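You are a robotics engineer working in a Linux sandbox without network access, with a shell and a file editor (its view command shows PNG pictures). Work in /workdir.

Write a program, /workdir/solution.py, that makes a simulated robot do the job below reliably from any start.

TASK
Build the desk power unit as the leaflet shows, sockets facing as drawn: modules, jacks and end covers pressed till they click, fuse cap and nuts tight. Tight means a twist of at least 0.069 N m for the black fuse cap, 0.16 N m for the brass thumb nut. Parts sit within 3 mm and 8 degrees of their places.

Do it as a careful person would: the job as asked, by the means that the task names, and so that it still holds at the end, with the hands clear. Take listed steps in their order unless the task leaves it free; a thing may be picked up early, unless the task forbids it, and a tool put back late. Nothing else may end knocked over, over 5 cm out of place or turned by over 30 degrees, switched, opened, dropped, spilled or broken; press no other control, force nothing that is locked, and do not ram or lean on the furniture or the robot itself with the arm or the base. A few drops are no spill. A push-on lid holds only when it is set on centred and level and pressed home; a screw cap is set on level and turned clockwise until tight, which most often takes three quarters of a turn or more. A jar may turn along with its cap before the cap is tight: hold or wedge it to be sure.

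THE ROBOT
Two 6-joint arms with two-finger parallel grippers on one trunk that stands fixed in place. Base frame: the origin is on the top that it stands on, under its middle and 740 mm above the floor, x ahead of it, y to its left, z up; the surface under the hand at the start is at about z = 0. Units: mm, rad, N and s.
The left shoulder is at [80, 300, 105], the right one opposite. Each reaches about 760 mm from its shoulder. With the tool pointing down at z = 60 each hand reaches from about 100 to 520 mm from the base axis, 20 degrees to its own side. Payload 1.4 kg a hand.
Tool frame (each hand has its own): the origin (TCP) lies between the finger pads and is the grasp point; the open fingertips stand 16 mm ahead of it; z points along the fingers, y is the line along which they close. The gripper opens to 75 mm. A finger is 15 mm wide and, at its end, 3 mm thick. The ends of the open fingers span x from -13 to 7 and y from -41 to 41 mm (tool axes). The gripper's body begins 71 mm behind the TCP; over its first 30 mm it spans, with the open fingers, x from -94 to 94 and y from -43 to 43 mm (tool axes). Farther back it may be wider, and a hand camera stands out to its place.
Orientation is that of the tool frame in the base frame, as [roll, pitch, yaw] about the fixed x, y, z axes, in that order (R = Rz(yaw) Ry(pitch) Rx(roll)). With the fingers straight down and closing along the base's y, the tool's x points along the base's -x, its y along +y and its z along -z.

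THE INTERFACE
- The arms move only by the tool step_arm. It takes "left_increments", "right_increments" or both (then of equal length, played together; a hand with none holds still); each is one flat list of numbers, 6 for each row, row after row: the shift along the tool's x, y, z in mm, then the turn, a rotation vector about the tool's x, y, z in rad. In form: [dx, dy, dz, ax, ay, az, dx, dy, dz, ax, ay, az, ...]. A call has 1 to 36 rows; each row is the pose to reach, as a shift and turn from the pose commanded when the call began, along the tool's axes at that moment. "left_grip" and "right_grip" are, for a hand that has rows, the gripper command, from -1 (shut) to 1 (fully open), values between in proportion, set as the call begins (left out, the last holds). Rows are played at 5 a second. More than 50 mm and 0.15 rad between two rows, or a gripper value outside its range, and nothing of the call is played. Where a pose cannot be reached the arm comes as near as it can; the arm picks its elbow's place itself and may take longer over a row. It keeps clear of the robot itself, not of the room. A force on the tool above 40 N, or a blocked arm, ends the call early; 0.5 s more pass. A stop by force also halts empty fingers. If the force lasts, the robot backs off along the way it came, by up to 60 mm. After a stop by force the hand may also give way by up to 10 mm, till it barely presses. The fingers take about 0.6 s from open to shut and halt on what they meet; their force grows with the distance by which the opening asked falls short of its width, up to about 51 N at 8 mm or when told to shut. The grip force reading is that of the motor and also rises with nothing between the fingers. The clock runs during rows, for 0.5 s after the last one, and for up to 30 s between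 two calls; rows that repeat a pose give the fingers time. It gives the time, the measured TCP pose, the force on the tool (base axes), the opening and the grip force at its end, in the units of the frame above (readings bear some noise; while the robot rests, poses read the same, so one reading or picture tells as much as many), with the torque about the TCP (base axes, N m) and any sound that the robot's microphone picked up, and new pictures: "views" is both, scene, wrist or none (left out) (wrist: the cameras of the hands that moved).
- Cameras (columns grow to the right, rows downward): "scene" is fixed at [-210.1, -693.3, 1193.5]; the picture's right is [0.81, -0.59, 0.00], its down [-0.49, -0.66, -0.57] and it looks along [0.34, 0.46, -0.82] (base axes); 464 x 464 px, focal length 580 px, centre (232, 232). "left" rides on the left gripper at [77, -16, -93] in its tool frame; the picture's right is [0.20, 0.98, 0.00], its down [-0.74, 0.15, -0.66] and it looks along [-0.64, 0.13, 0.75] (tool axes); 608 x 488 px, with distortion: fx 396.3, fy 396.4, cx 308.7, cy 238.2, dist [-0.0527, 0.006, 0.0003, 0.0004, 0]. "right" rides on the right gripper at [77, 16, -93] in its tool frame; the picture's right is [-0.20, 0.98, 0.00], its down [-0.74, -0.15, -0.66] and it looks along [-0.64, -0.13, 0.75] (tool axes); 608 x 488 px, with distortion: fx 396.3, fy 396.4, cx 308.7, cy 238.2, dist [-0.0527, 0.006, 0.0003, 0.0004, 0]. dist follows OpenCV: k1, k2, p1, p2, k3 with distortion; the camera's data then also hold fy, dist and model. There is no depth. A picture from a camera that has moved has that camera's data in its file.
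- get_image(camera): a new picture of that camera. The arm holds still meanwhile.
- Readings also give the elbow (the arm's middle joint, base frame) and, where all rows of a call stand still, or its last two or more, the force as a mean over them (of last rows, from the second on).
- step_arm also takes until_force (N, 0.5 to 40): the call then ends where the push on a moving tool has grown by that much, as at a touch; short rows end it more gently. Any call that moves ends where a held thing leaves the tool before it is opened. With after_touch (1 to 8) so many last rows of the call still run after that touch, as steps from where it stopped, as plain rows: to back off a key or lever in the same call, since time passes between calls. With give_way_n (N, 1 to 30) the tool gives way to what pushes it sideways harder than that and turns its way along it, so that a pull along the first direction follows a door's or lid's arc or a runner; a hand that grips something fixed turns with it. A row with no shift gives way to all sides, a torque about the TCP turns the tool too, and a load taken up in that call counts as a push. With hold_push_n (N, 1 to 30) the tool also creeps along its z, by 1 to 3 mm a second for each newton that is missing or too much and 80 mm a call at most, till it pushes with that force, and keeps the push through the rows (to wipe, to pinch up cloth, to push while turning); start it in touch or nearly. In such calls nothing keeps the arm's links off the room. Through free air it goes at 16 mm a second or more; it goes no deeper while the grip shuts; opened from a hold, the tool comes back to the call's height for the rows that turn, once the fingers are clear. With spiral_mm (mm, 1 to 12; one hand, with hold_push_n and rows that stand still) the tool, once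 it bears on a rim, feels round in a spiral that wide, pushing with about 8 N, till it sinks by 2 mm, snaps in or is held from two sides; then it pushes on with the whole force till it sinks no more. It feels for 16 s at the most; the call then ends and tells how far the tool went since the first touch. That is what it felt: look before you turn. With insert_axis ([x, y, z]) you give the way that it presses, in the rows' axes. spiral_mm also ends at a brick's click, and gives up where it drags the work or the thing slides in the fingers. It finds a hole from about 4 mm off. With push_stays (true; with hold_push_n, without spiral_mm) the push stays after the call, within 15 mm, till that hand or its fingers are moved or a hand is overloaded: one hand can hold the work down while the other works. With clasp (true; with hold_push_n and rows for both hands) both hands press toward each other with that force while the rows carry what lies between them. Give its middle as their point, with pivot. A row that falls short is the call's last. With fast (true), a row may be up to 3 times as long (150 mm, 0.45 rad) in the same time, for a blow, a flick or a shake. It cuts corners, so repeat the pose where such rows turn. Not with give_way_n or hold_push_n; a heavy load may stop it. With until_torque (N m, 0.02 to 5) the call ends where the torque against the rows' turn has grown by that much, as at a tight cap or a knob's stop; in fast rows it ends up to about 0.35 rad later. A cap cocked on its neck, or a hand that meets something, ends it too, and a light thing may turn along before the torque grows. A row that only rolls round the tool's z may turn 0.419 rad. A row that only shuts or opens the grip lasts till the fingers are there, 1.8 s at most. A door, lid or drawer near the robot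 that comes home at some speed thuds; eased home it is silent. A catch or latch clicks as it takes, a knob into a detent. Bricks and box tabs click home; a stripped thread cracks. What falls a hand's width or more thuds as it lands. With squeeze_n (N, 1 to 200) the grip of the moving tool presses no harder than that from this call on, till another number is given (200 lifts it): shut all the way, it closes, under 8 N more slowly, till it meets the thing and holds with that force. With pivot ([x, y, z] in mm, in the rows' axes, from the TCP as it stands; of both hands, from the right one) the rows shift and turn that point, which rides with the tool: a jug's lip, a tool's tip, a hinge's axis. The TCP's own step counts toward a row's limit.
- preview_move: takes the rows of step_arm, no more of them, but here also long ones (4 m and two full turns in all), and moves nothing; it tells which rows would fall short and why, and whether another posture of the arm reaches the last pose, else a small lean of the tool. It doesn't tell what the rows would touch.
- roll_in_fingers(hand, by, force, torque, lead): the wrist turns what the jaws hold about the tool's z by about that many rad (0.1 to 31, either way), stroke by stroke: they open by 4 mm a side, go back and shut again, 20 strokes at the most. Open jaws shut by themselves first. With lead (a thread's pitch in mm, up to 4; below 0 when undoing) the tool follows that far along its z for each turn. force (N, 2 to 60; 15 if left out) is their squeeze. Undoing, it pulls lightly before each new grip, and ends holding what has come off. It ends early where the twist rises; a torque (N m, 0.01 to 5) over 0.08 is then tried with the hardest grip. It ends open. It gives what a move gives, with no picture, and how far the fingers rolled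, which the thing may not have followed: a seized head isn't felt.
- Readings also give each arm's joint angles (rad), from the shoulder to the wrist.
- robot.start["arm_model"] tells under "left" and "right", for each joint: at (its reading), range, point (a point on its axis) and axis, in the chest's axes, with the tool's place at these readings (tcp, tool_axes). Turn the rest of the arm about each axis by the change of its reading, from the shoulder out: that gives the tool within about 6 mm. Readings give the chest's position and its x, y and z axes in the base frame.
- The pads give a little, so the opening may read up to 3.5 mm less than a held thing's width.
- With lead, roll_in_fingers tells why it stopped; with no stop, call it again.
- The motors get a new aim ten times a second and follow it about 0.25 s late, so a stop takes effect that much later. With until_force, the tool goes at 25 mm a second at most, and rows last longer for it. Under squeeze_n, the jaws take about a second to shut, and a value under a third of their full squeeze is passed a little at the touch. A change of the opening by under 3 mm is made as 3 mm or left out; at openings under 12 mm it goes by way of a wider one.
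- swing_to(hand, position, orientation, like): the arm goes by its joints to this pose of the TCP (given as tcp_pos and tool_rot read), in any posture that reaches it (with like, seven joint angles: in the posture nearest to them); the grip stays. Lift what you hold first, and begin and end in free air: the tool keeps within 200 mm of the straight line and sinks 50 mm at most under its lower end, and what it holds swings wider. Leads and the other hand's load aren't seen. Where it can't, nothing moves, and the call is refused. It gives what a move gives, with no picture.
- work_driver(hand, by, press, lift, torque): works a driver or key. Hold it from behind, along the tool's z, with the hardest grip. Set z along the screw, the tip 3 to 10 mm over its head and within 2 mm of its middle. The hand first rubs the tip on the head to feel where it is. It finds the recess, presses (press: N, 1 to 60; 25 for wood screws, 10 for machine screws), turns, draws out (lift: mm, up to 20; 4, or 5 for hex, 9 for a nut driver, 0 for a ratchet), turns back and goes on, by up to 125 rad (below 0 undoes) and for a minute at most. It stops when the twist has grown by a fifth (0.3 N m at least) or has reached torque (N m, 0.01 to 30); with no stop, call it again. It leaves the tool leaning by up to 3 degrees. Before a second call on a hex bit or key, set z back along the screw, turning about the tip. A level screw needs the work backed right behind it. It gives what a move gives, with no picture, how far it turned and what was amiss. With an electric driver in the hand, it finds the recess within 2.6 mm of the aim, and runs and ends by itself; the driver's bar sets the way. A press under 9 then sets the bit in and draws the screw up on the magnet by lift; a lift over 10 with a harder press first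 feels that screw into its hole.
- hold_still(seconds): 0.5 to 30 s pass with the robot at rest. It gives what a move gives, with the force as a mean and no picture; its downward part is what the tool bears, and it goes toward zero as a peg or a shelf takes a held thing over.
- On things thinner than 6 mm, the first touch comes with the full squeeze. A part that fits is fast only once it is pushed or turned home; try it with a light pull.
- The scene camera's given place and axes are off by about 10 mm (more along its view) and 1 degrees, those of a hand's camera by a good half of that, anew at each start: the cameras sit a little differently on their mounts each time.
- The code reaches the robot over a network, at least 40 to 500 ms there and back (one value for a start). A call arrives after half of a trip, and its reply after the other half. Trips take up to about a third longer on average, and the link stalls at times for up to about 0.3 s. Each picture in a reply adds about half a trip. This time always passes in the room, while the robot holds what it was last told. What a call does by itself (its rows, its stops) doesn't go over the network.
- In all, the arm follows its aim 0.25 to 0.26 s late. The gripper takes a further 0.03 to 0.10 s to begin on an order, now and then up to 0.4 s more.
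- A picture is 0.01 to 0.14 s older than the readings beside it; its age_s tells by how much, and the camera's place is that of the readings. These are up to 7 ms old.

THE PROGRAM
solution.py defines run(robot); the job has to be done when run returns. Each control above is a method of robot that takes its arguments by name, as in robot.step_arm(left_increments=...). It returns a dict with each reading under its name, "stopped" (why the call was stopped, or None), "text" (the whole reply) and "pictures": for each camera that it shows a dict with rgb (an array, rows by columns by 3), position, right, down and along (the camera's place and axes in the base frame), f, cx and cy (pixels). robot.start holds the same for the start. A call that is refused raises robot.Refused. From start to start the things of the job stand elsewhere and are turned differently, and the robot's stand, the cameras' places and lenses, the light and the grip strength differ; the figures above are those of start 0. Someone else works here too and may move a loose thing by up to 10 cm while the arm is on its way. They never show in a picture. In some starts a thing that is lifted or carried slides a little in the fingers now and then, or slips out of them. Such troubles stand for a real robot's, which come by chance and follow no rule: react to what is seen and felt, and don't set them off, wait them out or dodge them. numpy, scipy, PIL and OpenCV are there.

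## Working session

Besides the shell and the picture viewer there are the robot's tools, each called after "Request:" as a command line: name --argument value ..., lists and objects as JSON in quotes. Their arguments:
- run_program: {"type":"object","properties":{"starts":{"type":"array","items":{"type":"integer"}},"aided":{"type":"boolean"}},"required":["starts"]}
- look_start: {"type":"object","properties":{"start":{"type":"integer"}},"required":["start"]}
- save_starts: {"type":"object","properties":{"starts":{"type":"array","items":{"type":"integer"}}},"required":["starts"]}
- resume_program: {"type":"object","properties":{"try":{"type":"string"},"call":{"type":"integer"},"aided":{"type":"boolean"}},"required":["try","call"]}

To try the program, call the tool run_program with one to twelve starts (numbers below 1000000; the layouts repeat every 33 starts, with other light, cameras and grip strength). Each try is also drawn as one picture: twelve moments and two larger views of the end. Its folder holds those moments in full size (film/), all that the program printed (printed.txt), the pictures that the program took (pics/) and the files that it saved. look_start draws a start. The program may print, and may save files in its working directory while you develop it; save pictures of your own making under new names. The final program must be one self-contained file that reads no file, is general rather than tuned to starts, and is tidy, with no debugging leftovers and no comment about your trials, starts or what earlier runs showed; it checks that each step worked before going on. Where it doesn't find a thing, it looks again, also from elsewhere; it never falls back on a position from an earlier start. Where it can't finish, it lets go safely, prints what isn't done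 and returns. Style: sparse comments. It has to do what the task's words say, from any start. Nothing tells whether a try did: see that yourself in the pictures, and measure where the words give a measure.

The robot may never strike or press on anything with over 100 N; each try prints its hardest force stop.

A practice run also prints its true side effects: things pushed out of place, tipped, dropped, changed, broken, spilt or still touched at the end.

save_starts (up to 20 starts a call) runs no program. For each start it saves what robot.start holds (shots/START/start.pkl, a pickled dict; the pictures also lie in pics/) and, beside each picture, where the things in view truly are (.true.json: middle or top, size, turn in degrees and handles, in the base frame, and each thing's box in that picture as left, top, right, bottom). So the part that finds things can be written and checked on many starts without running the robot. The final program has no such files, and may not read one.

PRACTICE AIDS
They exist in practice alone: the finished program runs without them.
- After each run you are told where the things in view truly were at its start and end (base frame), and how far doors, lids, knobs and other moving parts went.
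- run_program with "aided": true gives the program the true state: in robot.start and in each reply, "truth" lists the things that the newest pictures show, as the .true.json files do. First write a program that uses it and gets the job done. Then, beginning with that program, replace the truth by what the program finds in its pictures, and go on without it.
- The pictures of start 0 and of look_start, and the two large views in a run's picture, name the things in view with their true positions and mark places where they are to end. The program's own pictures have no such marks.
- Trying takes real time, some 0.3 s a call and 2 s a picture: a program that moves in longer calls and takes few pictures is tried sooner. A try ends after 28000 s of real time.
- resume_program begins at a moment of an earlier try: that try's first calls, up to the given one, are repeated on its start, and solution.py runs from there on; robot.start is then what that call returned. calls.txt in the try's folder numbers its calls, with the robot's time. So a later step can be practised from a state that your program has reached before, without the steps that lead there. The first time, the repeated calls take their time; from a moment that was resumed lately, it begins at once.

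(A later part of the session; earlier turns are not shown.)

View /workdir/tmp/m.png

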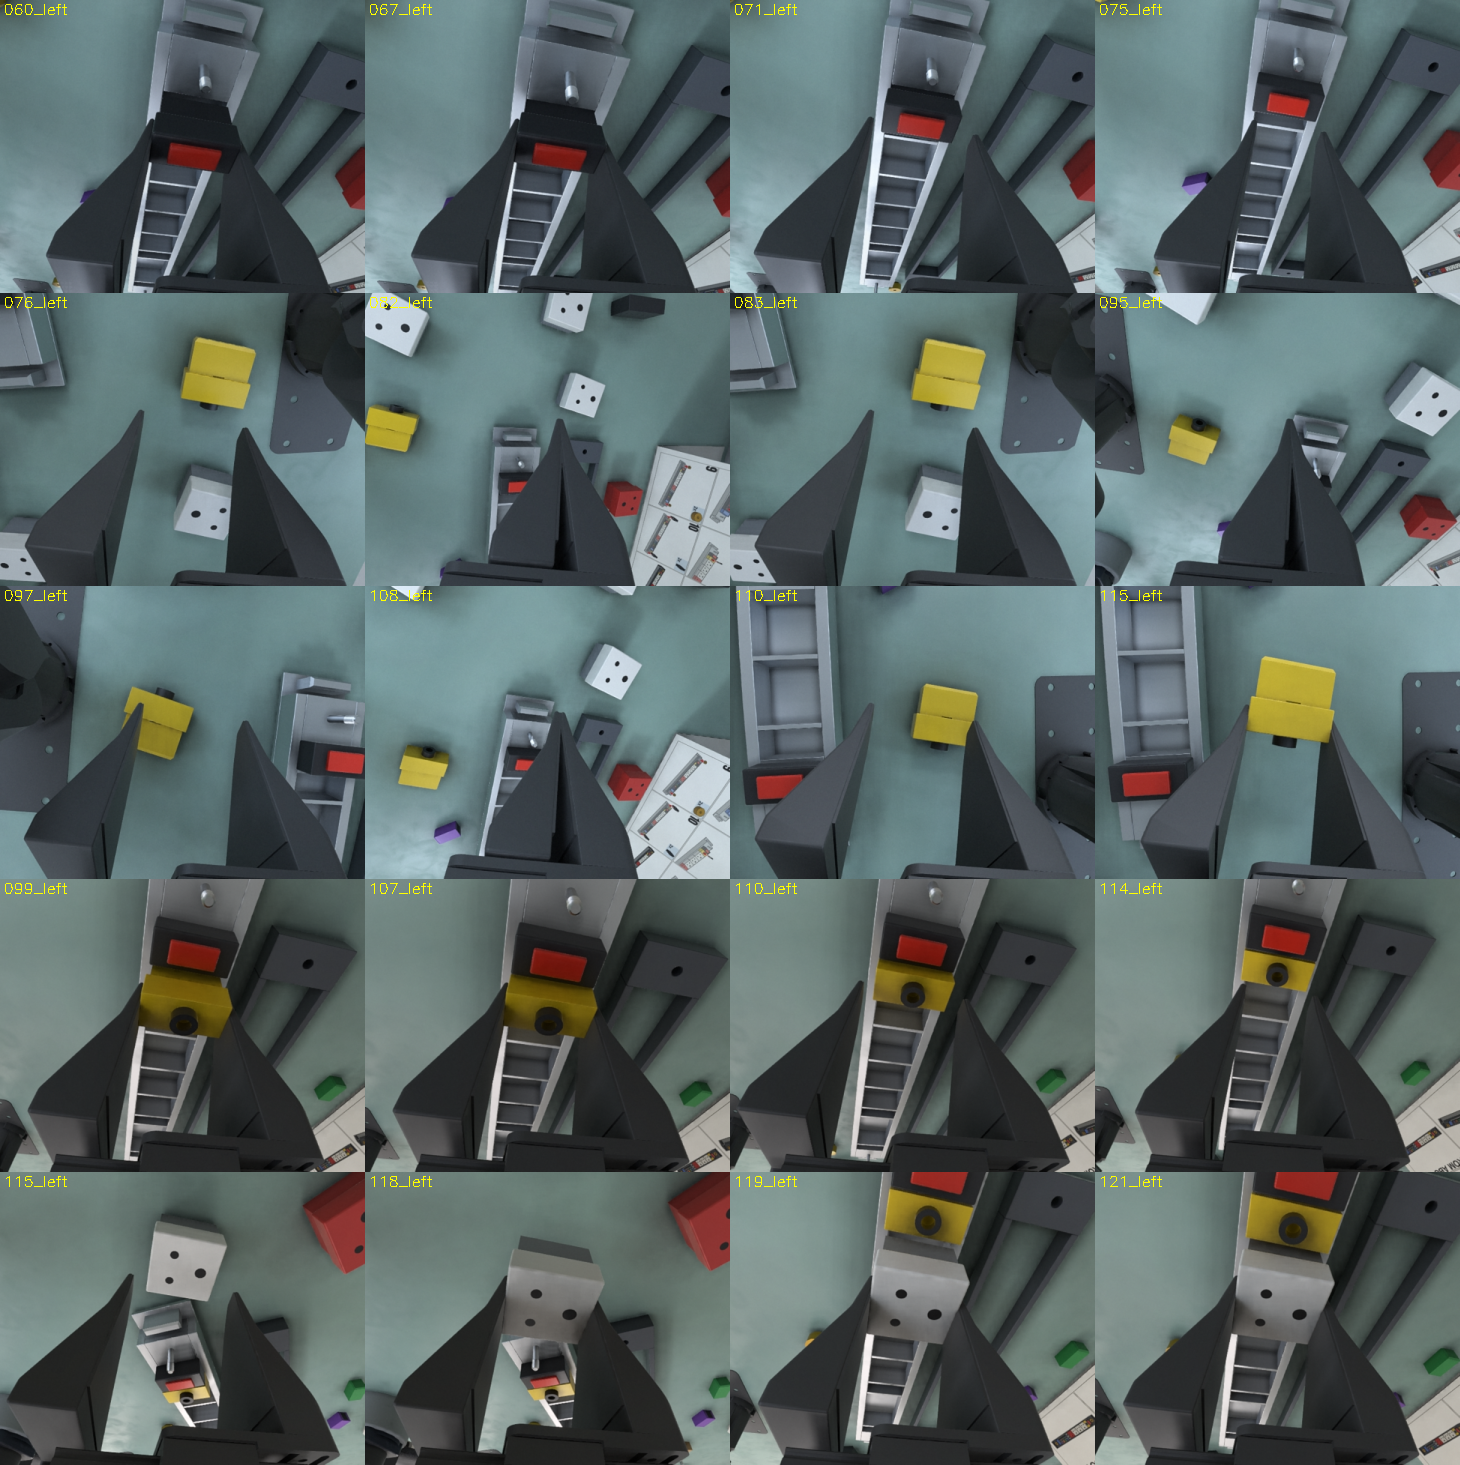

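Request:
run_program --starts '[463,468,469,470,472,473,475,476,477,478,481,482]'

```text
start 463: the program ran to its end; ended at 2012 s after 675 calls; force stops 0; side effects: none; picture: runs/046_start463/film.png
truly, at the start (base frame, mm): fascia frame middle [401.0, 157.0, 9.0], turned -94.0 degrees; black switch module middle [220.0, 154.0, 11.0], turned 168.0 degrees; white socket module middle [188.0, 544.0, 20.0], turned -52.0 degrees; white socket module middle [397.0, 443.0, 20.0], turned -9.0 degrees; white socket module middle [311.0, 426.0, 20.0], turned -111.0 degrees; red socket module middle [487.0, 244.0, 20.0], turned -175.0 degrees; grey charger module middle [235.0, 620.0, 11.0], turned 163.0 degrees; black data module middle [86.0, -96.0, 20.0], turned 75.0 degrees; blue number module middle [489.0, -232.0, 11.0], turned 68.0 degrees; blue data jack middle [380.0, -267.0, 7.0], turned -100.0 degrees; green data jack middle [186.0, 37.0, 7.0], turned -42.0 degrees; orange data jack middle [298.0, -180.0, 7.0], turned -61.0 degrees; purple data jack middle [548.0, -148.0, 7.0], turned -20.0 degrees; black fuse cap middle [127.0, 46.0, 10.0], turned -74.0 degrees; brass thumb nut middle [398.0, -183.0, 7.0], turned -127.0 degrees; black end cover middle [393.0, 522.0, 20.0], turned -113.0 degrees
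truly, at the end (base frame, mm): fascia frame middle [283.0, 148.0, 37.0], turned 90.0 degrees; black switch module middle [283.0, 317.0, 28.0], turned -90.0 degrees; yellow fuse module middle [283.0, 294.0, 29.0], turned 89.0 degrees; white socket module middle [283.0, 170.0, 26.0], turned -90.0 degrees; white socket module middle [283.0, 215.0, 26.0], turned -90.0 degrees; white socket module middle [283.0, 260.0, 26.0], turned -90.0 degrees; red socket module middle [283.0, 125.0, 26.0], turned -90.0 degrees; grey charger module middle [283.0, 92.0, 26.0], turned 90.0 degrees; black data module middle [284.0, 36.0, 26.0], turned -90.0 degrees; blue number module middle [284.0, -21.0, 26.0], turned -91.0 degrees; blue data jack middle [283.0, 67.0, 42.0], turned 90.0 degrees; green data jack middle [284.0, 46.0, 42.0], turned 90.0 degrees; orange data jack middle [284.0, 25.0, 42.0], turned 89.0 degrees; purple data jack middle [284.0, 4.0, 42.0], turned -89.0 degrees; brass thumb nut middle [283.0, 345.0, 52.0], turned -41.0 degrees; black end cover middle [284.0, -75.0, 26.0], turned -90.0 degrees
the unit is built

start 468: the program ran to its end; ended at 2242 s after 832 calls; force stops 0; side effects: none; picture: runs/046_start468/film.png
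truly, at the start (base frame, mm): cartridge fuse middle [359.0, -367.0, 21.0], turned -116.0 degrees; fascia frame middle [342.0, 26.0, 9.0], turned 87.0 degrees; black switch module middle [425.0, 160.0, 11.0], turned 95.0 degrees; yellow fuse module middle [431.0, 425.0, 11.0], turned 156.0 degrees; white socket module middle [199.0, 436.0, 20.0], turned -96.0 degrees; white socket module middle [197.0, 295.0, 20.0], turned -88.0 degrees; white socket module middle [272.0, 291.0, 20.0], turned -97.0 degrees; red socket module middle [140.0, 68.0, 20.0], turned 46.0 degrees; grey charger module middle [307.0, 511.0, 11.0], turned 60.0 degrees; black data module middle [213.0, -333.0, 20.0], turned 18.0 degrees; blue number module middle [97.0, -27.0, 11.0], turned -166.0 degrees; blue data jack middle [439.0, -126.0, 7.0], turned 12.0 degrees; green data jack middle [371.0, -238.0, 7.0], turned 53.0 degrees; orange data jack middle [378.0, -290.0, 7.0], turned 121.0 degrees; purple data jack middle [477.0, -448.0, 7.0], turned -42.0 degrees; black fuse cap middle [355.0, -503.0, 10.0], turned -150.0 degrees
truly, at the end (base frame, mm): fascia frame middle [233.0, -2.0, 37.0], turned 90.0 degrees; yellow fuse module middle [233.0, 144.0, 29.0], turned -91.0 degrees; white socket module middle [233.0, 110.0, 26.0], turned -91.0 degrees; white socket module middle [233.0, 65.0, 26.0], turned -91.0 degrees; red socket module middle [233.0, -25.0, 26.0], turned -90.0 degrees; grey charger module middle [233.0, -58.0, 26.0], turned -90.0 degrees; black data module middle [234.0, -115.0, 26.0], turned -90.0 degrees; blue number module middle [234.0, -171.0, 26.0], turned -90.0 degrees; blue data jack middle [233.0, -84.0, 42.0], turned -91.0 degrees; green data jack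 middle [234.0, -105.0, 42.0], turned -90.0 degrees; orange data jack middle [234.0, -126.0, 42.0], turned -90.0 degrees; purple data jack middle [234.0, -147.0, 42.0], turned -89.0 degrees; black fuse cap middle [233.0, 144.0, 56.0], turned -111.0 degrees; brass thumb nut middle [234.0, -200.0, 52.0], turned 0.0 degrees; black end cover middle [233.0, 221.0, 26.0], turned -90.0 degrees; black end cover middle [234.0, -225.0, 26.0], turned -90.0 degrees
the unit is built

start 469: the program ran to its end; ended at 1844 s after 661 calls; force stops 0; side effects: none; picture: runs/046_start469/film.png
truly, at the start (base frame, mm): fascia frame middle [372.0, -187.0, 9.0], turned -92.0 degrees; black switch module middle [236.0, 180.0, 22.0], turned -103.0 degrees; yellow fuse module middle [189.0, 91.0, 23.0], turned -122.0 degrees; white socket module middle [148.0, 220.0, 20.0], turned -94.0 degrees; white socket module middle [336.0, 151.0, 20.0], turned -72.0 degrees; white socket module middle [358.0, 220.0, 20.0], turned -100.0 degrees; red socket module middle [413.0, 124.0, 20.0], turned -7.0 degrees; grey charger module middle [275.0, 264.0, 20.0], turned -118.0 degrees; black data module middle [109.0, -122.0, 20.0], turned -174.0 degrees; blue number module middle [266.0, -622.0, 11.0], turned -49.0 degrees; blue data jack middle [309.0, -550.0, 7.0], turned 161.0 degrees; green data jack middle [394.0, -602.0, 7.0], turned 172.0 degrees; orange data jack middle [243.0, -483.0, 7.0], turned 80.0 degrees; purple data jack middle [439.0, -540.0, 7.0], turned -162.0 degrees; black fuse cap middle [106.0, -489.0, 10.0], turned 115.0 degrees; brass thumb nut middle [476.0, -129.0, 7.0], turned 130.0 degrees
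truly, at the end (base frame, mm): fascia frame middle [284.0, -151.0, 37.0], turned -90.0 degrees; white socket module middle [284.0, -129.0, 26.0], turned -89.0 degrees; white socket module middle [284.0, -84.0, 26.0], turned -90.0 degrees; white socket module middle [284.0, -39.0, 26.0], turned -90.0 degrees; red socket module middle [284.0, -174.0, 26.0], turned -90.0 degrees; grey charger module middle [284.0, -208.0, 26.0], turned 90.0 degrees; black data module middle [284.0, -264.0, 26.0], turned -90.0 degrees; blue number module middle [284.0, -320.0, 26.0], turned -90.0 degrees; blue data jack middle [284.0, -232.0, 42.0], turned 90.0 degrees; green data jack middle [284.0, -253.0, 42.0], turned 90.0 degrees; orange data jack middle [284.0, -274.0, 42.0], turned 91.0 degrees; purple data jack middle [284.0, -295.0, 42.0], turned 89.0 degrees; black end cover middle [284.0, 71.0, 26.0], turned 90.0 degrees; brass thumb nut middle [284.0, -349.0, 52.0], turned 51.0 degrees; black end cover middle [284.0, -375.0, 26.0], turned 90.0 degrees; power unit housing middle [284.0, -152.0, 27.0], turned -90.0 degrees
trying again: stopped in row 6 (left hand): the held thing left the tool; the commanded pose is now the measured one
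trying again: stopped in row 6 (right hand): the held thing left the tool; the commanded pose is now the measured one
the unit is built

start 470: the program ran to its end; ended at 2378 s after 852 calls; force stops 0; side effects: none; picture: runs/046_start470/film.png
truly, at the start (base frame, mm): cartridge fuse middle [484.0, -99.0, 21.0], turned -113.0 degrees; fascia frame middle [363.0, 134.0, 9.0], turned -90.0 degrees; black switch module middle [153.0, 345.0, 22.0], turned -60.0 degrees; yellow fuse module middle [65.0, 474.0, 11.0], turned -59.0 degrees; white socket module middle [262.0, 524.0, 20.0], turned -75.0 degrees; white socket module middle [388.0, 415.0, 20.0], turned -70.0 degrees; white socket module middle [343.0, 510.0, 20.0], turned -97.0 degrees; red socket module middle [133.0, 172.0, 20.0], turned -175.0 degrees; grey charger module middle [296.0, 653.0, 11.0], turned -88.0 degrees; black data module middle [210.0, -319.0, 20.0], turned 19.0 degrees; blue number module middle [312.0, -175.0, 11.0], turned 155.0 degrees; blue data jack middle [437.0, 61.0, 7.0], turned -169.0 degrees; green data jack middle [394.0, -158.0, 7.0], turned -107.0 degrees; orange data jack middle [380.0, -212.0, 7.0], turned 180.0 degrees; purple data jack middle [297.0, -251.0, 7.0], turned 108.0 degrees; black fuse cap middle [464.0, -182.0, 10.0], turned -57.0 degrees
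truly, at the end (base frame, mm): fascia frame middle [283.0, 147.0, 37.0], turned -90.0 degrees; black switch module middle [282.0, 317.0, 28.0], turned 90.0 degrees; yellow fuse module middle [282.0, 294.0, 29.0], turned 89.0 degrees; white socket module middle [283.0, 171.0, 26.0], turned -90.0 degrees; white socket module middle [282.0, 261.0, 26.0], turned -90.0 degrees; red socket module middle [283.0, 126.0, 26.0], turned -90.0 degrees; grey charger module middle [283.0, 92.0, 26.0], turned 90.0 degrees; black data module middle [283.0, 36.0, 26.0], turned -90.0 degrees; blue number module middle [284.0, -21.0, 26.0], turned -90.0 degrees; blue data jack middle [283.0, 68.0, 42.0], turned 89.0 degrees; green data jack middle [283.0, 47.0, 42.0], turned 90.0 degrees; orange data jack middle [283.0, 26.0, 42.0], turned 91.0 degrees; purple data jack middle [284.0, 5.0, 42.0], turned 89.0 degrees; black fuse cap middle [282.0, 294.0, 56.0], turned -98.0 degrees; brass thumb nut middle [282.0, 346.0, 52.0], turned 56.0 degrees; black end cover middle [281.0, 371.0, 26.0], turned -90.0 degrees
the unit is built

start 472: the program ran to its end; ended at 2165 s after 744 calls; force stops 0; side effects: none; picture: runs/046_start472/film.png
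truly, at the start (base frame, mm): cartridge fuse middle [359.0, -317.0, 21.0], turned -101.0 degrees; fascia frame middle [382.0, 54.0, 9.0], turned -89.0 degrees; black switch module middle [479.0, 281.0, 11.0], turned 66.0 degrees; yellow fuse module middle [340.0, 432.0, 23.0], turned -78.0 degrees; white socket module middle [190.0, 348.0, 20.0], turned -100.0 degrees; white socket module middle [421.0, 352.0, 20.0], turned -76.0 degrees; white socket module middle [349.0, 373.0, 20.0], turned -81.0 degrees; red socket module middle [475.0, 56.0, 20.0], turned 23.0 degrees; grey charger module middle [576.0, 517.0, 11.0], turned 111.0 degrees; black data module middle [167.0, -304.0, 20.0], turned 141.0 degrees; blue number module middle [555.0, -258.0, 11.0], turned 22.0 degrees; blue data jack middle [296.0, -271.0, 7.0], turned 114.0 degrees; green data jack middle [214.0, -35.0, 7.0], turned 120.0 degrees; orange data jack middle [370.0, -207.0, 7.0], turned -51.0 degrees; purple data jack middle [404.0, -391.0, 7.0], turned -57.0 degrees; black fuse cap middle [446.0, -214.0, 10.0], turned 6.0 degrees
truly, at the end (base frame, mm): fascia frame middle [284.0, 47.0, 37.0], turned -90.0 degrees; black switch module middle [284.0, 216.0, 28.0], turned 90.0 degrees; yellow fuse module middle [284.0, 194.0, 29.0], turned 89.0 degrees; white socket module middle [284.0, 70.0, 26.0], turned -91.0 degrees; white socket module middle [284.0, 115.0, 26.0], turned -90.0 degrees; white socket module middle [284.0, 160.0, 26.0], turned -90.0 degrees; red socket module middle [284.0, 25.0, 26.0], turned -91.0 degrees; grey charger module middle [283.0, -9.0, 26.0], turned 89.0 degrees; black data module middle [283.0, -65.0, 26.0], turned -90.0 degrees; blue number module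 middle [283.0, -121.0, 26.0], turned -89.0 degrees; green data jack middle [283.0, -55.0, 42.0], turned 91.0 degrees; orange data jack middle [283.0, -76.0, 42.0], turned 90.0 degrees; purple data jack middle [283.0, -97.0, 42.0], turned -90.0 degrees; black fuse cap middle [284.0, 194.0, 56.0], turned 12.0 degrees; brass thumb nut middle [284.0, 245.0, 52.0], turned -57.0 degrees; black end cover middle [283.0, -175.0, 26.0], turned 90.0 degrees
the unit is built

start 473: the program ran to its end; ended at 2200 s after 818 calls; force stops 0; side effects: none; picture: runs/046_start473/film.png
truly, at the start (base frame, mm): cartridge fuse middle [423.0, -176.0, 21.0], turned -93.0 degrees; fascia frame middle [379.0, 162.0, 9.0], turned -88.0 degrees; black switch module middle [182.0, 231.0, 11.0], turned -127.0 degrees; yellow fuse module middle [245.0, 518.0, 23.0], turned -102.0 degrees; white socket module middle [188.0, 445.0, 20.0], turned -125.0 degrees; white socket module middle [371.0, 426.0, 20.0], turned -74.0 degrees; white socket module middle [298.0, 433.0, 20.0], turned -89.0 degrees; red socket module middle [555.0, 457.0, 20.0], turned 127.0 degrees; grey charger module middle [334.0, 549.0, 11.0], turned -65.0 degrees; black data module middle [209.0, -192.0, 20.0], turned -52.0 degrees; blue number module middle [302.0, -279.0, 11.0], turned -104.0 degrees; blue data jack middle [70.0, 91.0, 7.0], turned -47.0 degrees; green data jack middle [476.0, -202.0, 7.0], turned -179.0 degrees; orange data jack middle [464.0, 37.0, 7.0], turned -38.0 degrees; purple data jack middle [513.0, -145.0, 7.0], turned -148.0 degrees; black fuse cap middle [404.0, -245.0, 10.0], turned 79.0 degrees
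truly, at the end (base frame, mm): fascia frame middle [284.0, 148.0, 37.0], turned -90.0 degrees; black switch module middle [284.0, 317.0, 28.0], turned 89.0 degrees; yellow fuse module middle [284.0, 295.0, 29.0], turned 89.0 degrees; white socket module middle [284.0, 216.0, 26.0], turned -91.0 degrees; white socket module middle [284.0, 171.0, 26.0], turned -91.0 degrees; white socket module middle [284.0, 261.0, 26.0], turned -90.0 degrees; red socket module middle [284.0, 126.0, 26.0], turned -90.0 degrees; grey charger module middle [284.0, 92.0, 26.0], turned 89.0 degrees; black data module middle [284.0, 36.0, 26.0], turned -90.0 degrees; blue number module middle [284.0, -20.0, 26.0], turned -90.0 degrees; blue data jack middle [284.0, 68.0, 42.0], turned 91.0 degrees; green data jack middle [284.0, 47.0, 42.0], turned 90.0 degrees; orange data jack middle [284.0, 26.0, 42.0], turned 90.0 degrees; purple data jack middle [284.0, 5.0, 42.0], turned 91.0 degrees; black fuse cap middle [284.0, 295.0, 56.0], turned 178.0 degrees; brass thumb nut middle [284.0, -49.0, 52.0], turned -37.0 degrees
trying again: stopped in row 6 (left hand): the held thing left the tool; the commanded pose is now the measured one
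trying again: stopped in row 6 (right hand): the held thing left the tool; the commanded pose is now the measured one
trying again: the left hand fell short
the unit is built

start 475: the program ran to its end; ended at 2328 s after 854 calls; force stops 0; side effects: none; picture: runs/046_start475/film.png
truly, at the start (base frame, mm): cartridge fuse middle [502.0, -371.0, 21.0], turned -97.0 degrees; fascia frame middle [189.0, 35.0, 9.0], turned -92.0 degrees; black switch module middle [417.0, -50.0, 11.0], turned -154.0 degrees; yellow fuse module middle [190.0, 358.0, 11.0], turned 68.0 degrees; white socket module middle [302.0, 399.0, 20.0], turned -104.0 degrees; white socket module middle [327.0, 240.0, 20.0], turned -57.0 degrees; white socket module middle [288.0, 320.0, 20.0], turned -99.0 degrees; red socket module middle [458.0, 229.0, 20.0], turned -2.0 degrees; grey charger module middle [380.0, 388.0, 11.0], turned -2.0 degrees; black data module middle [429.0, -236.0, 20.0], turned 63.0 degrees; blue number module middle [467.0, -524.0, 11.0], turned 24.0 degrees; blue data jack middle [174.0, -368.0, 7.0], turned -17.0 degrees; green data jack middle [195.0, -210.0, 7.0], turned -144.0 degrees; orange data jack middle [392.0, -331.0, 7.0], turned -99.0 degrees; purple data jack middle [354.0, -509.0, 7.0], turned -76.0 degrees; black fuse cap middle [231.0, -439.0, 10.0], turned -56.0 degrees
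truly, at the end (base frame, mm): fascia frame middle [283.0, -51.0, 37.0], turned -90.0 degrees; black switch module middle [283.0, 117.0, 28.0], turned -90.0 degrees; yellow fuse module middle [283.0, 95.0, 29.0], turned -91.0 degrees; white socket module middle [283.0, 16.0, 26.0], turned -90.0 degrees; white socket module middle [283.0, 61.0, 26.0], turned -90.0 degrees; white socket module middle [283.0, -29.0, 26.0], turned -90.0 degrees; red socket module middle [284.0, -74.0, 26.0], turned -90.0 degrees; grey charger module middle [284.0, -108.0, 26.0], turned 91.0 degrees; black data module middle [284.0, -165.0, 26.0], turned -90.0 degrees; blue number module middle [284.0, -220.0, 26.0], turned -90.0 degrees; blue data jack middle [284.0, -133.0, 42.0], turned 89.0 degrees; green data jack middle [284.0, -154.0, 42.0], turned -89.0 degrees; orange data jack middle [284.0, -175.0, 42.0], turned 91.0 degrees; purple data jack middle [284.0, -196.0, 42.0], turned 90.0 degrees; black fuse cap middle [283.0, 95.0, 56.0], turned 48.0 degrees; brass thumb nut middle [283.0, 146.0, 52.0], turned -122.0 degrees
trying again: stopped in row 6 (left hand): the held thing left the tool; the commanded pose is now the measured one
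trying again: the number module hangs askew
trying again: the left hand fell short
the unit is built

start 476: the program ran to its end; ended at 1994 s after 745 calls; force stops 0; side effects: none; picture: runs/046_start476/film.png
truly, at the start (base frame, mm): cartridge fuse middle [511.0, -439.0, 21.0], turned -103.0 degrees; fascia frame middle [385.0, -210.0, 9.0], turned -92.0 degrees; black switch module middle [453.0, 94.0, 11.0], turned 77.0 degrees; yellow fuse module middle [198.0, 95.0, 23.0], turned -59.0 degrees; white socket module middle [184.0, 167.0, 20.0], turned -119.0 degrees; white socket module middle [340.0, 133.0, 20.0], turned -149.0 degrees; white socket module middle [261.0, 271.0, 20.0], turned -87.0 degrees; red socket module middle [465.0, -188.0, 20.0], turned -81.0 degrees; grey charger module middle [330.0, 238.0, 11.0], turned -101.0 degrees; black data module middle [180.0, -243.0, 20.0], turned 110.0 degrees; blue number module middle [271.0, -468.0, 11.0], turned 131.0 degrees; blue data jack middle [650.0, -448.0, 7.0], turned 53.0 degrees; green data jack middle [458.0, -296.0, 7.0], turned -127.0 degrees; orange data jack middle [149.0, -486.0, 7.0], turned -106.0 degrees; purple data jack middle [200.0, -490.0, 7.0], turned -42.0 degrees; black fuse cap middle [306.0, -591.0, 10.0], turned -140.0 degrees
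truly, at the end (base frame, mm): fascia frame middle [284.0, -151.0, 37.0], turned -90.0 degrees; white socket module middle [284.0, -129.0, 26.0], turned -90.0 degrees; white socket module middle [284.0, -39.0, 26.0], turned -90.0 degrees; white socket module middle [284.0, -84.0, 26.0], turned -90.0 degrees; red socket module middle [284.0, -174.0, 26.0], turned -90.0 degrees; grey charger module middle [284.0, -208.0, 26.0], turned 89.0 degrees; black data module middle [284.0, -264.0, 26.0], turned -90.0 degrees; blue number module middle [284.0, -321.0, 26.0], turned -90.0 degrees; blue data jack middle [284.0, -232.0, 42.0], turned -89.0 degrees; green data jack middle [284.0, -253.0, 42.0], turned 90.0 degrees; orange data jack middle [284.0, -274.0, 42.0], turned -89.0 degrees; purple data jack middle [284.0, -295.0, 42.0], turned -89.0 degrees; black fuse cap middle [284.0, -6.0, 56.0], turned 146.0 degrees; brass thumb nut middle [284.0, -349.0, 52.0], turned 92.0 degrees; black end cover middle [284.0, -375.0, 26.0], turned -90.0 degrees; brass thumb nut middle [284.0, 46.0, 52.0], turned -101.0 degrees
trying again: stopped in row 5 (right hand): the held thing left the tool; the commanded pose is now the measured one
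the unit is built

start 477: the program ran to its end; ended at 2653 s after 881 calls; force stops 0; side effects: none; picture: runs/046_start477/film.png
truly, at the start (base frame, mm): cartridge fuse middle [394.0, -322.0, 21.0], turned -93.0 degrees; fascia frame middle [369.0, 75.0, 9.0], turned -90.0 degrees; black switch module middle [472.0, 192.0, 11.0], turned 15.0 degrees; yellow fuse module middle [162.0, 370.0, 23.0], turned -60.0 degrees; white socket module middle [153.0, 443.0, 20.0], turned -127.0 degrees; white socket module middle [288.0, 336.0, 20.0], turned -87.0 degrees; white socket module middle [262.0, 486.0, 20.0], turned -122.0 degrees; red socket module middle [547.0, 335.0, 20.0], turned 105.0 degrees; grey charger module middle [361.0, 445.0, 20.0], turned -68.0 degrees; black data module middle [210.0, -250.0, 20.0], turned 33.0 degrees; blue number module middle [208.0, -453.0, 11.0], turned 99.0 degrees; blue data jack middle [377.0, -178.0, 7.0], turned 174.0 degrees; green data jack middle [452.0, -206.0, 7.0], turned 113.0 degrees; orange data jack middle [437.0, -102.0, 7.0], turned -29.0 degrees; purple data jack middle [523.0, -402.0, 7.0], turned -179.0 degrees; black fuse cap middle [221.0, -338.0, 10.0], turned 138.0 degrees
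truly, at the end (base frame, mm): fascia frame middle [283.0, 48.0, 37.0], turned -90.0 degrees; black switch module middle [282.0, 217.0, 28.0], turned 90.0 degrees; yellow fuse module middle [282.0, 194.0, 29.0], turned -91.0 degrees; white socket module middle [283.0, 70.0, 26.0], turned -90.0 degrees; white socket module middle [283.0, 115.0, 26.0], turned -91.0 degrees; white socket module middle [283.0, 160.0, 26.0], turned -90.0 degrees; red socket module middle [283.0, 25.0, 26.0], turned -90.0 degrees; grey charger module middle [283.0, -8.0, 26.0], turned -90.0 degrees; black data module middle [283.0, -65.0, 26.0], turned -90.0 degrees; blue number module middle [283.0, -121.0, 26.0], turned 91.0 degrees; blue data jack middle [283.0, -34.0, 42.0], turned -90.0 degrees; green data jack middle [283.0, -55.0, 42.0], turned -90.0 degrees; orange data jack middle [283.0, -76.0, 42.0], turned 91.0 degrees; purple data jack middle [283.0, -97.0, 42.0], turned -90.0 degrees; black fuse cap middle [282.0, 194.0, 56.0], turned 97.0 degrees; brass thumb nut middle [282.0, 245.0, 52.0], turned -157.0 degrees
the unit is built

start 478: the program ran to its end; ended at 2194 s after 776 calls; force stops 0; side effects: none; picture: runs/046_start478/film.png
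truly, at the start (base frame, mm): cartridge fuse middle [421.0, -139.0, 21.0], turned -92.0 degrees; fascia frame middle [394.0, 136.0, 9.0], turned -89.0 degrees; black switch module middle [525.0, 477.0, 11.0], turned -15.0 degrees; yellow fuse module middle [189.0, 437.0, 23.0], turned -97.0 degrees; white socket module middle [130.0, 533.0, 20.0], turned -125.0 degrees; white socket module middle [255.0, 435.0, 20.0], turned 178.0 degrees; white socket module middle [343.0, 511.0, 20.0], turned -95.0 degrees; red socket module middle [331.0, 429.0, 20.0], turned -62.0 degrees; grey charger module middle [303.0, 641.0, 20.0], turned -108.0 degrees; black data module middle [503.0, -332.0, 20.0], turned 66.0 degrees; blue number module middle [362.0, -309.0, 11.0], turned -153.0 degrees; blue data jack middle [158.0, 119.0, 7.0], turned -72.0 degrees; green data jack middle [282.0, -132.0, 7.0], turned 27.0 degrees; orange data jack middle [97.0, 23.0, 7.0], turned -132.0 degrees; purple data jack middle [336.0, 135.0, 7.0], turned 176.0 degrees; black end cover middle [412.0, 408.0, 20.0], turned -80.0 degrees
truly, at the end (base frame, mm): fascia frame middle [283.0, 147.0, 37.0], turned -90.0 degrees; black switch module middle [283.0, 317.0, 28.0], turned 90.0 degrees; yellow fuse module middle [283.0, 294.0, 29.0], turned 89.0 degrees; white socket module middle [283.0, 260.0, 26.0], turned -90.0 degrees; black data module middle [283.0, 35.0, 26.0], turned -90.0 degrees; blue number module middle [283.0, -21.0, 26.0], turned -89.0 degrees; orange data jack middle [283.0, 25.0, 42.0], turned 90.0 degrees; purple data jack middle [283.0, 4.0, 42.0], turned 90.0 degrees; black fuse cap middle [283.0, 294.0, 56.0], turned 4.0 degrees; brass thumb nut middle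 [283.0, -50.0, 52.0], turned 7.0 degrees; black end cover middle [283.0, 371.0, 26.0], turned -90.0 degrees; brass thumb nut middle [283.0, 345.0, 52.0], turned 176.0 degrees; black end cover middle [283.0, -75.0, 26.0], turned -90.0 degrees; power unit housing middle [283.0, 148.0, 27.0], turned -90.0 degrees; green plug middle [310.0, -498.0, 6.0], turned -90.0 degrees; drilled wooden block middle [421.0, -139.0, 8.0], turned -92.0 degrees
trying again: stopped in row 9 (left hand): the held thing left the tool; the commanded pose is now the measured one
the unit is built

start 481: the program ran to its end; ended at 2240 s after 731 calls; force stops 0; side effects: none; picture: runs/046_start481/film.png
truly, at the start (base frame, mm): cartridge fuse middle [442.0, -303.0, 21.0], turned -120.0 degrees; fascia frame middle [368.0, -134.0, 9.0], turned -90.0 degrees; black switch module middle [176.0, 37.0, 11.0], turned -175.0 degrees; yellow fuse module middle [270.0, 248.0, 23.0], turned -121.0 degrees; white socket module middle [240.0, 330.0, 20.0], turned -95.0 degrees; white socket module middle [322.0, 180.0, 20.0], turned -119.0 degrees; white socket module middle [353.0, 277.0, 20.0], turned -104.0 degrees; red socket module middle [438.0, 174.0, 20.0], turned 22.0 degrees; grey charger module middle [475.0, 419.0, 11.0], turned -41.0 degrees; black data module middle [244.0, -466.0, 20.0], turned -72.0 degrees; blue number module middle [344.0, -498.0, 11.0], turned -59.0 degrees; blue data jack middle [337.0, -424.0, 7.0], turned -23.0 degrees; green data jack middle [486.0, -82.0, 7.0], turned 85.0 degrees; orange data jack middle [340.0, -644.0, 7.0], turned 113.0 degrees; purple data jack middle [476.0, -176.0, 7.0], turned -120.0 degrees;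 black fuse cap middle [468.0, -461.0, 10.0], turned 119.0 degrees
truly, at the end (base frame, mm): fascia frame middle [283.0, -101.0, 37.0], turned -90.0 degrees; black switch module middle [282.0, 67.0, 28.0], turned -90.0 degrees; yellow fuse module middle [282.0, 45.0, 29.0], turned -90.0 degrees; white socket module middle [282.0, -34.0, 26.0], turned -90.0 degrees; white socket module middle [282.0, 11.0, 26.0], turned -90.0 degrees; white socket module middle [283.0, -79.0, 26.0], turned -90.0 degrees; red socket module middle [283.0, -124.0, 26.0], turned -90.0 degrees; grey charger module middle [283.0, -158.0, 26.0], turned -89.0 degrees; black data module middle [283.0, -214.0, 26.0], turned -90.0 degrees; blue number module middle [283.0, -270.0, 26.0], turned 89.0 degrees; blue data jack middle [283.0, -182.0, 42.0], turned -90.0 degrees; green data jack middle [283.0, -203.0, 42.0], turned 91.0 degrees; orange data jack middle [283.0, -224.0, 42.0], turned 90.0 degrees; purple data jack middle [283.0, -245.0, 42.0], turned 91.0 degrees; black fuse cap middle [282.0, 45.0, 56.0], turned 53.0 degrees; brass thumb nut middle [282.0, 96.0, 52.0], turned 71.0 degrees
the unit is built

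start 482: the program ran to its end; ended at 2167 s after 739 calls; force stops 0; side effects: none; picture: runs/046_start482/film.png
truly, at the start (base frame, mm): cartridge fuse middle [409.0, -260.0, 21.0], turned -75.0 degrees; fascia frame middle [374.0, 104.0, 9.0], turned -93.0 degrees; black switch module middle [499.0, 378.0, 11.0], turned 82.0 degrees; yellow fuse module middle [145.0, 327.0, 11.0], turned -103.0 degrees; white socket module middle [153.0, 431.0, 20.0], turned -111.0 degrees; white socket module middle [360.0, 381.0, 20.0], turned -102.0 degrees; white socket module middle [324.0, 480.0, 20.0], turned -97.0 degrees; red socket module middle [467.0, 223.0, 20.0], turned 89.0 degrees; grey charger module middle [334.0, 574.0, 20.0], turned -76.0 degrees; black data module middle [578.0, -237.0, 20.0], turned -160.0 degrees; blue number module middle [472.0, -166.0, 11.0], turned 11.0 degrees; blue data jack middle [260.0, -391.0, 7.0], turned 100.0 degrees; green data jack middle [483.0, -283.0, 7.0], turned -59.0 degrees; purple data jack middle [210.0, 120.0, 7.0], turned -151.0 degrees; black fuse cap middle [393.0, -185.0, 10.0], turned -23.0 degrees; black end cover middle [430.0, 504.0, 20.0], turned -82.0 degrees
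truly, at the end (base frame, mm): fascia frame middle [283.0, 97.0, 37.0], turned -90.0 degrees; black switch module middle [282.0, 267.0, 28.0], turned 90.0 degrees; yellow fuse module middle [282.0, 244.0, 29.0], turned 89.0 degrees; white socket module middle [283.0, 120.0, 26.0], turned -90.0 degrees; white socket module middle [282.0, 210.0, 26.0], turned -90.0 degrees; white socket module middle [283.0, 165.0, 26.0], turned -90.0 degrees; red socket module middle [283.0, 75.0, 26.0], turned -91.0 degrees; grey charger module middle [283.0, 42.0, 26.0], turned -90.0 degrees; black data module middle [283.0, -15.0, 26.0], turned -90.0 degrees; blue data jack middle [283.0, 16.0, 42.0], turned 91.0 degrees; green data jack middle [283.0, -5.0, 42.0], turned -90.0 degrees; orange data jack middle [283.0, -26.0, 42.0], turned -89.0 degrees; black fuse cap middle [282.0, 244.0, 56.0], turned 18.0 degrees; black end cover middle [282.0, 321.0, 26.0], turned -90.0 degrees; brass thumb nut middle [282.0, 295.0, 52.0], turned -109.0 degrees; black end cover middle [284.0, -125.0, 26.0], turned 90.0 degrees
trying again: the left hand does not get down to the fuse module
the unit is built
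```

```bash
cd /workdir && ls runs/046_start463 runs/046_start463/film && python3 -c "
import cv2;print(cv2.imread('runs/046_start463/film.png').shape)" && tail -5 runs/046_start463/calls.txt | cut -c1-200
```

```text
runs/046_start463:
calls.txt
film
film.png
pics
printed.txt
solution.py

runs/046_start463/film:
00_0s.png
01_52s.png
02_117s.png
03_197s.png
04_316s.png
05_488s.png
06_673s.png
07_927s.png
08_1152s.png
09_1423s.png
10_1676s.png
11_2012s.png
(1000, 1280, 3)
671 2002.7 s step_arm
672 2004.5 s step_arm
673 2006.4 s step_arm
674 2008.0 s step_arm
675 2011.6 s step_arm
```

View /workdir/runs/046_start473/film.png

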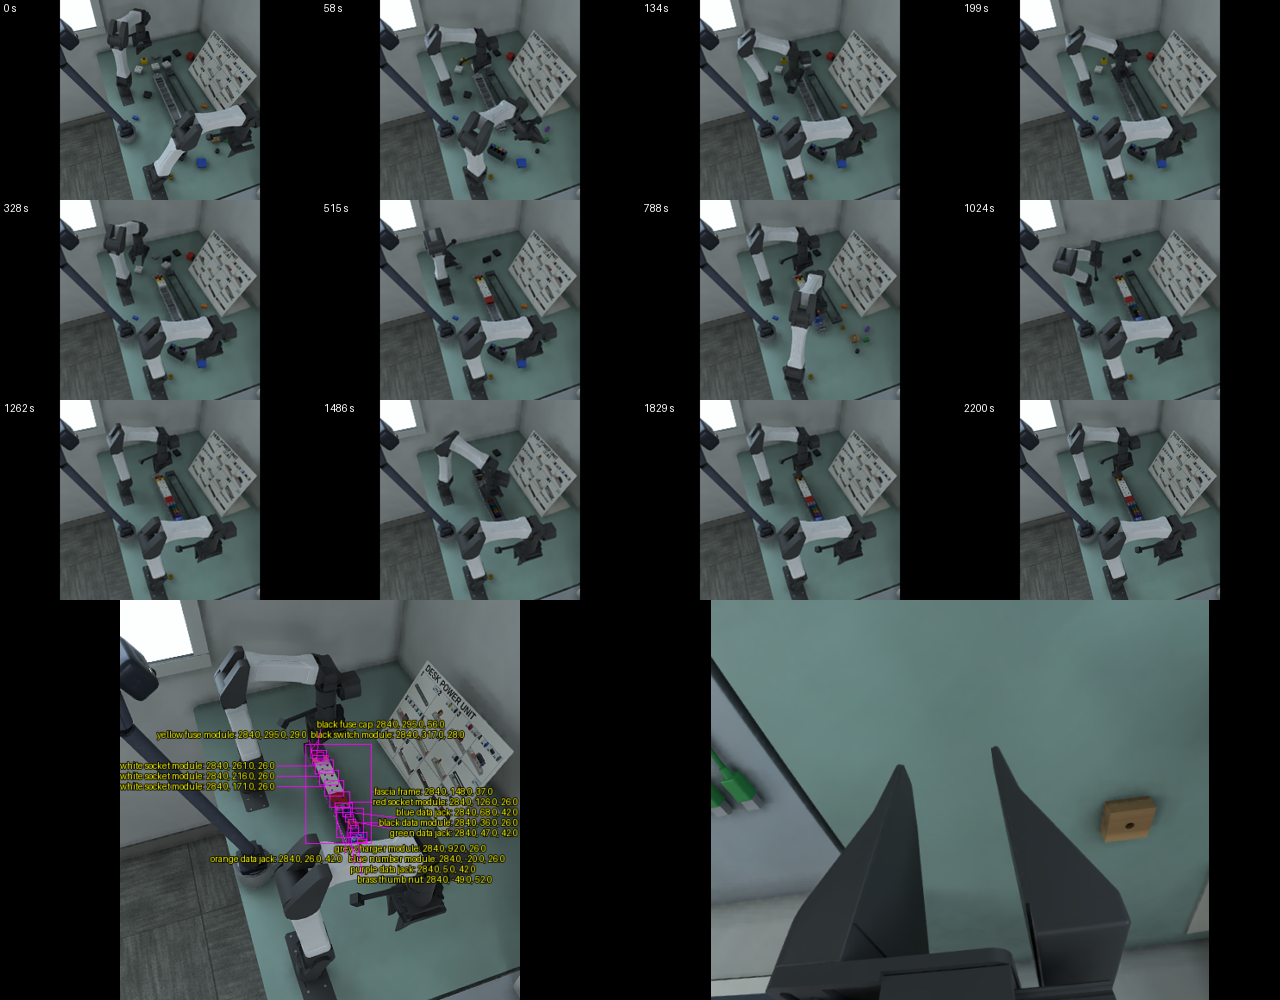

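```bash
cd /workdir && cat > tmp/ends.py <<'EOF'
import sys,glob,cv2,numpy as np
ims=[]
for d in sorted(glob.glob(f'runs/{sys.argv[1]}*')):
    for side in('left','right'):
        f=sorted(glob.glob(f'{d}/pics/*_{side}.png'),key=lambda p:int(p.split('/')[-1].split('_')[0]))[-1]
        im=cv2.imread(f);im=np.clip(im*(200/np.percentile(im,95)),0,255).astype(np.uint8)
        im=cv2.resize(im,None,fx=.55,fy=.55,interpolation=cv2.INTER_AREA)
        cv2.putText(im,d.split('start')[1]+' '+f.split('/')[-1][:-4],(3,14),0,.5,(0,255,255),1);ims.append(im)
while len(ims)%4: ims.append(ims[0]*0)
cv2.imwrite('tmp/m.png',np.vstack([np.hstack(ims[i:i+4]) for i in range(0,len(ims),4)]))
EOF
python3 tmp/ends.py 046
```

```text
(no output)
```

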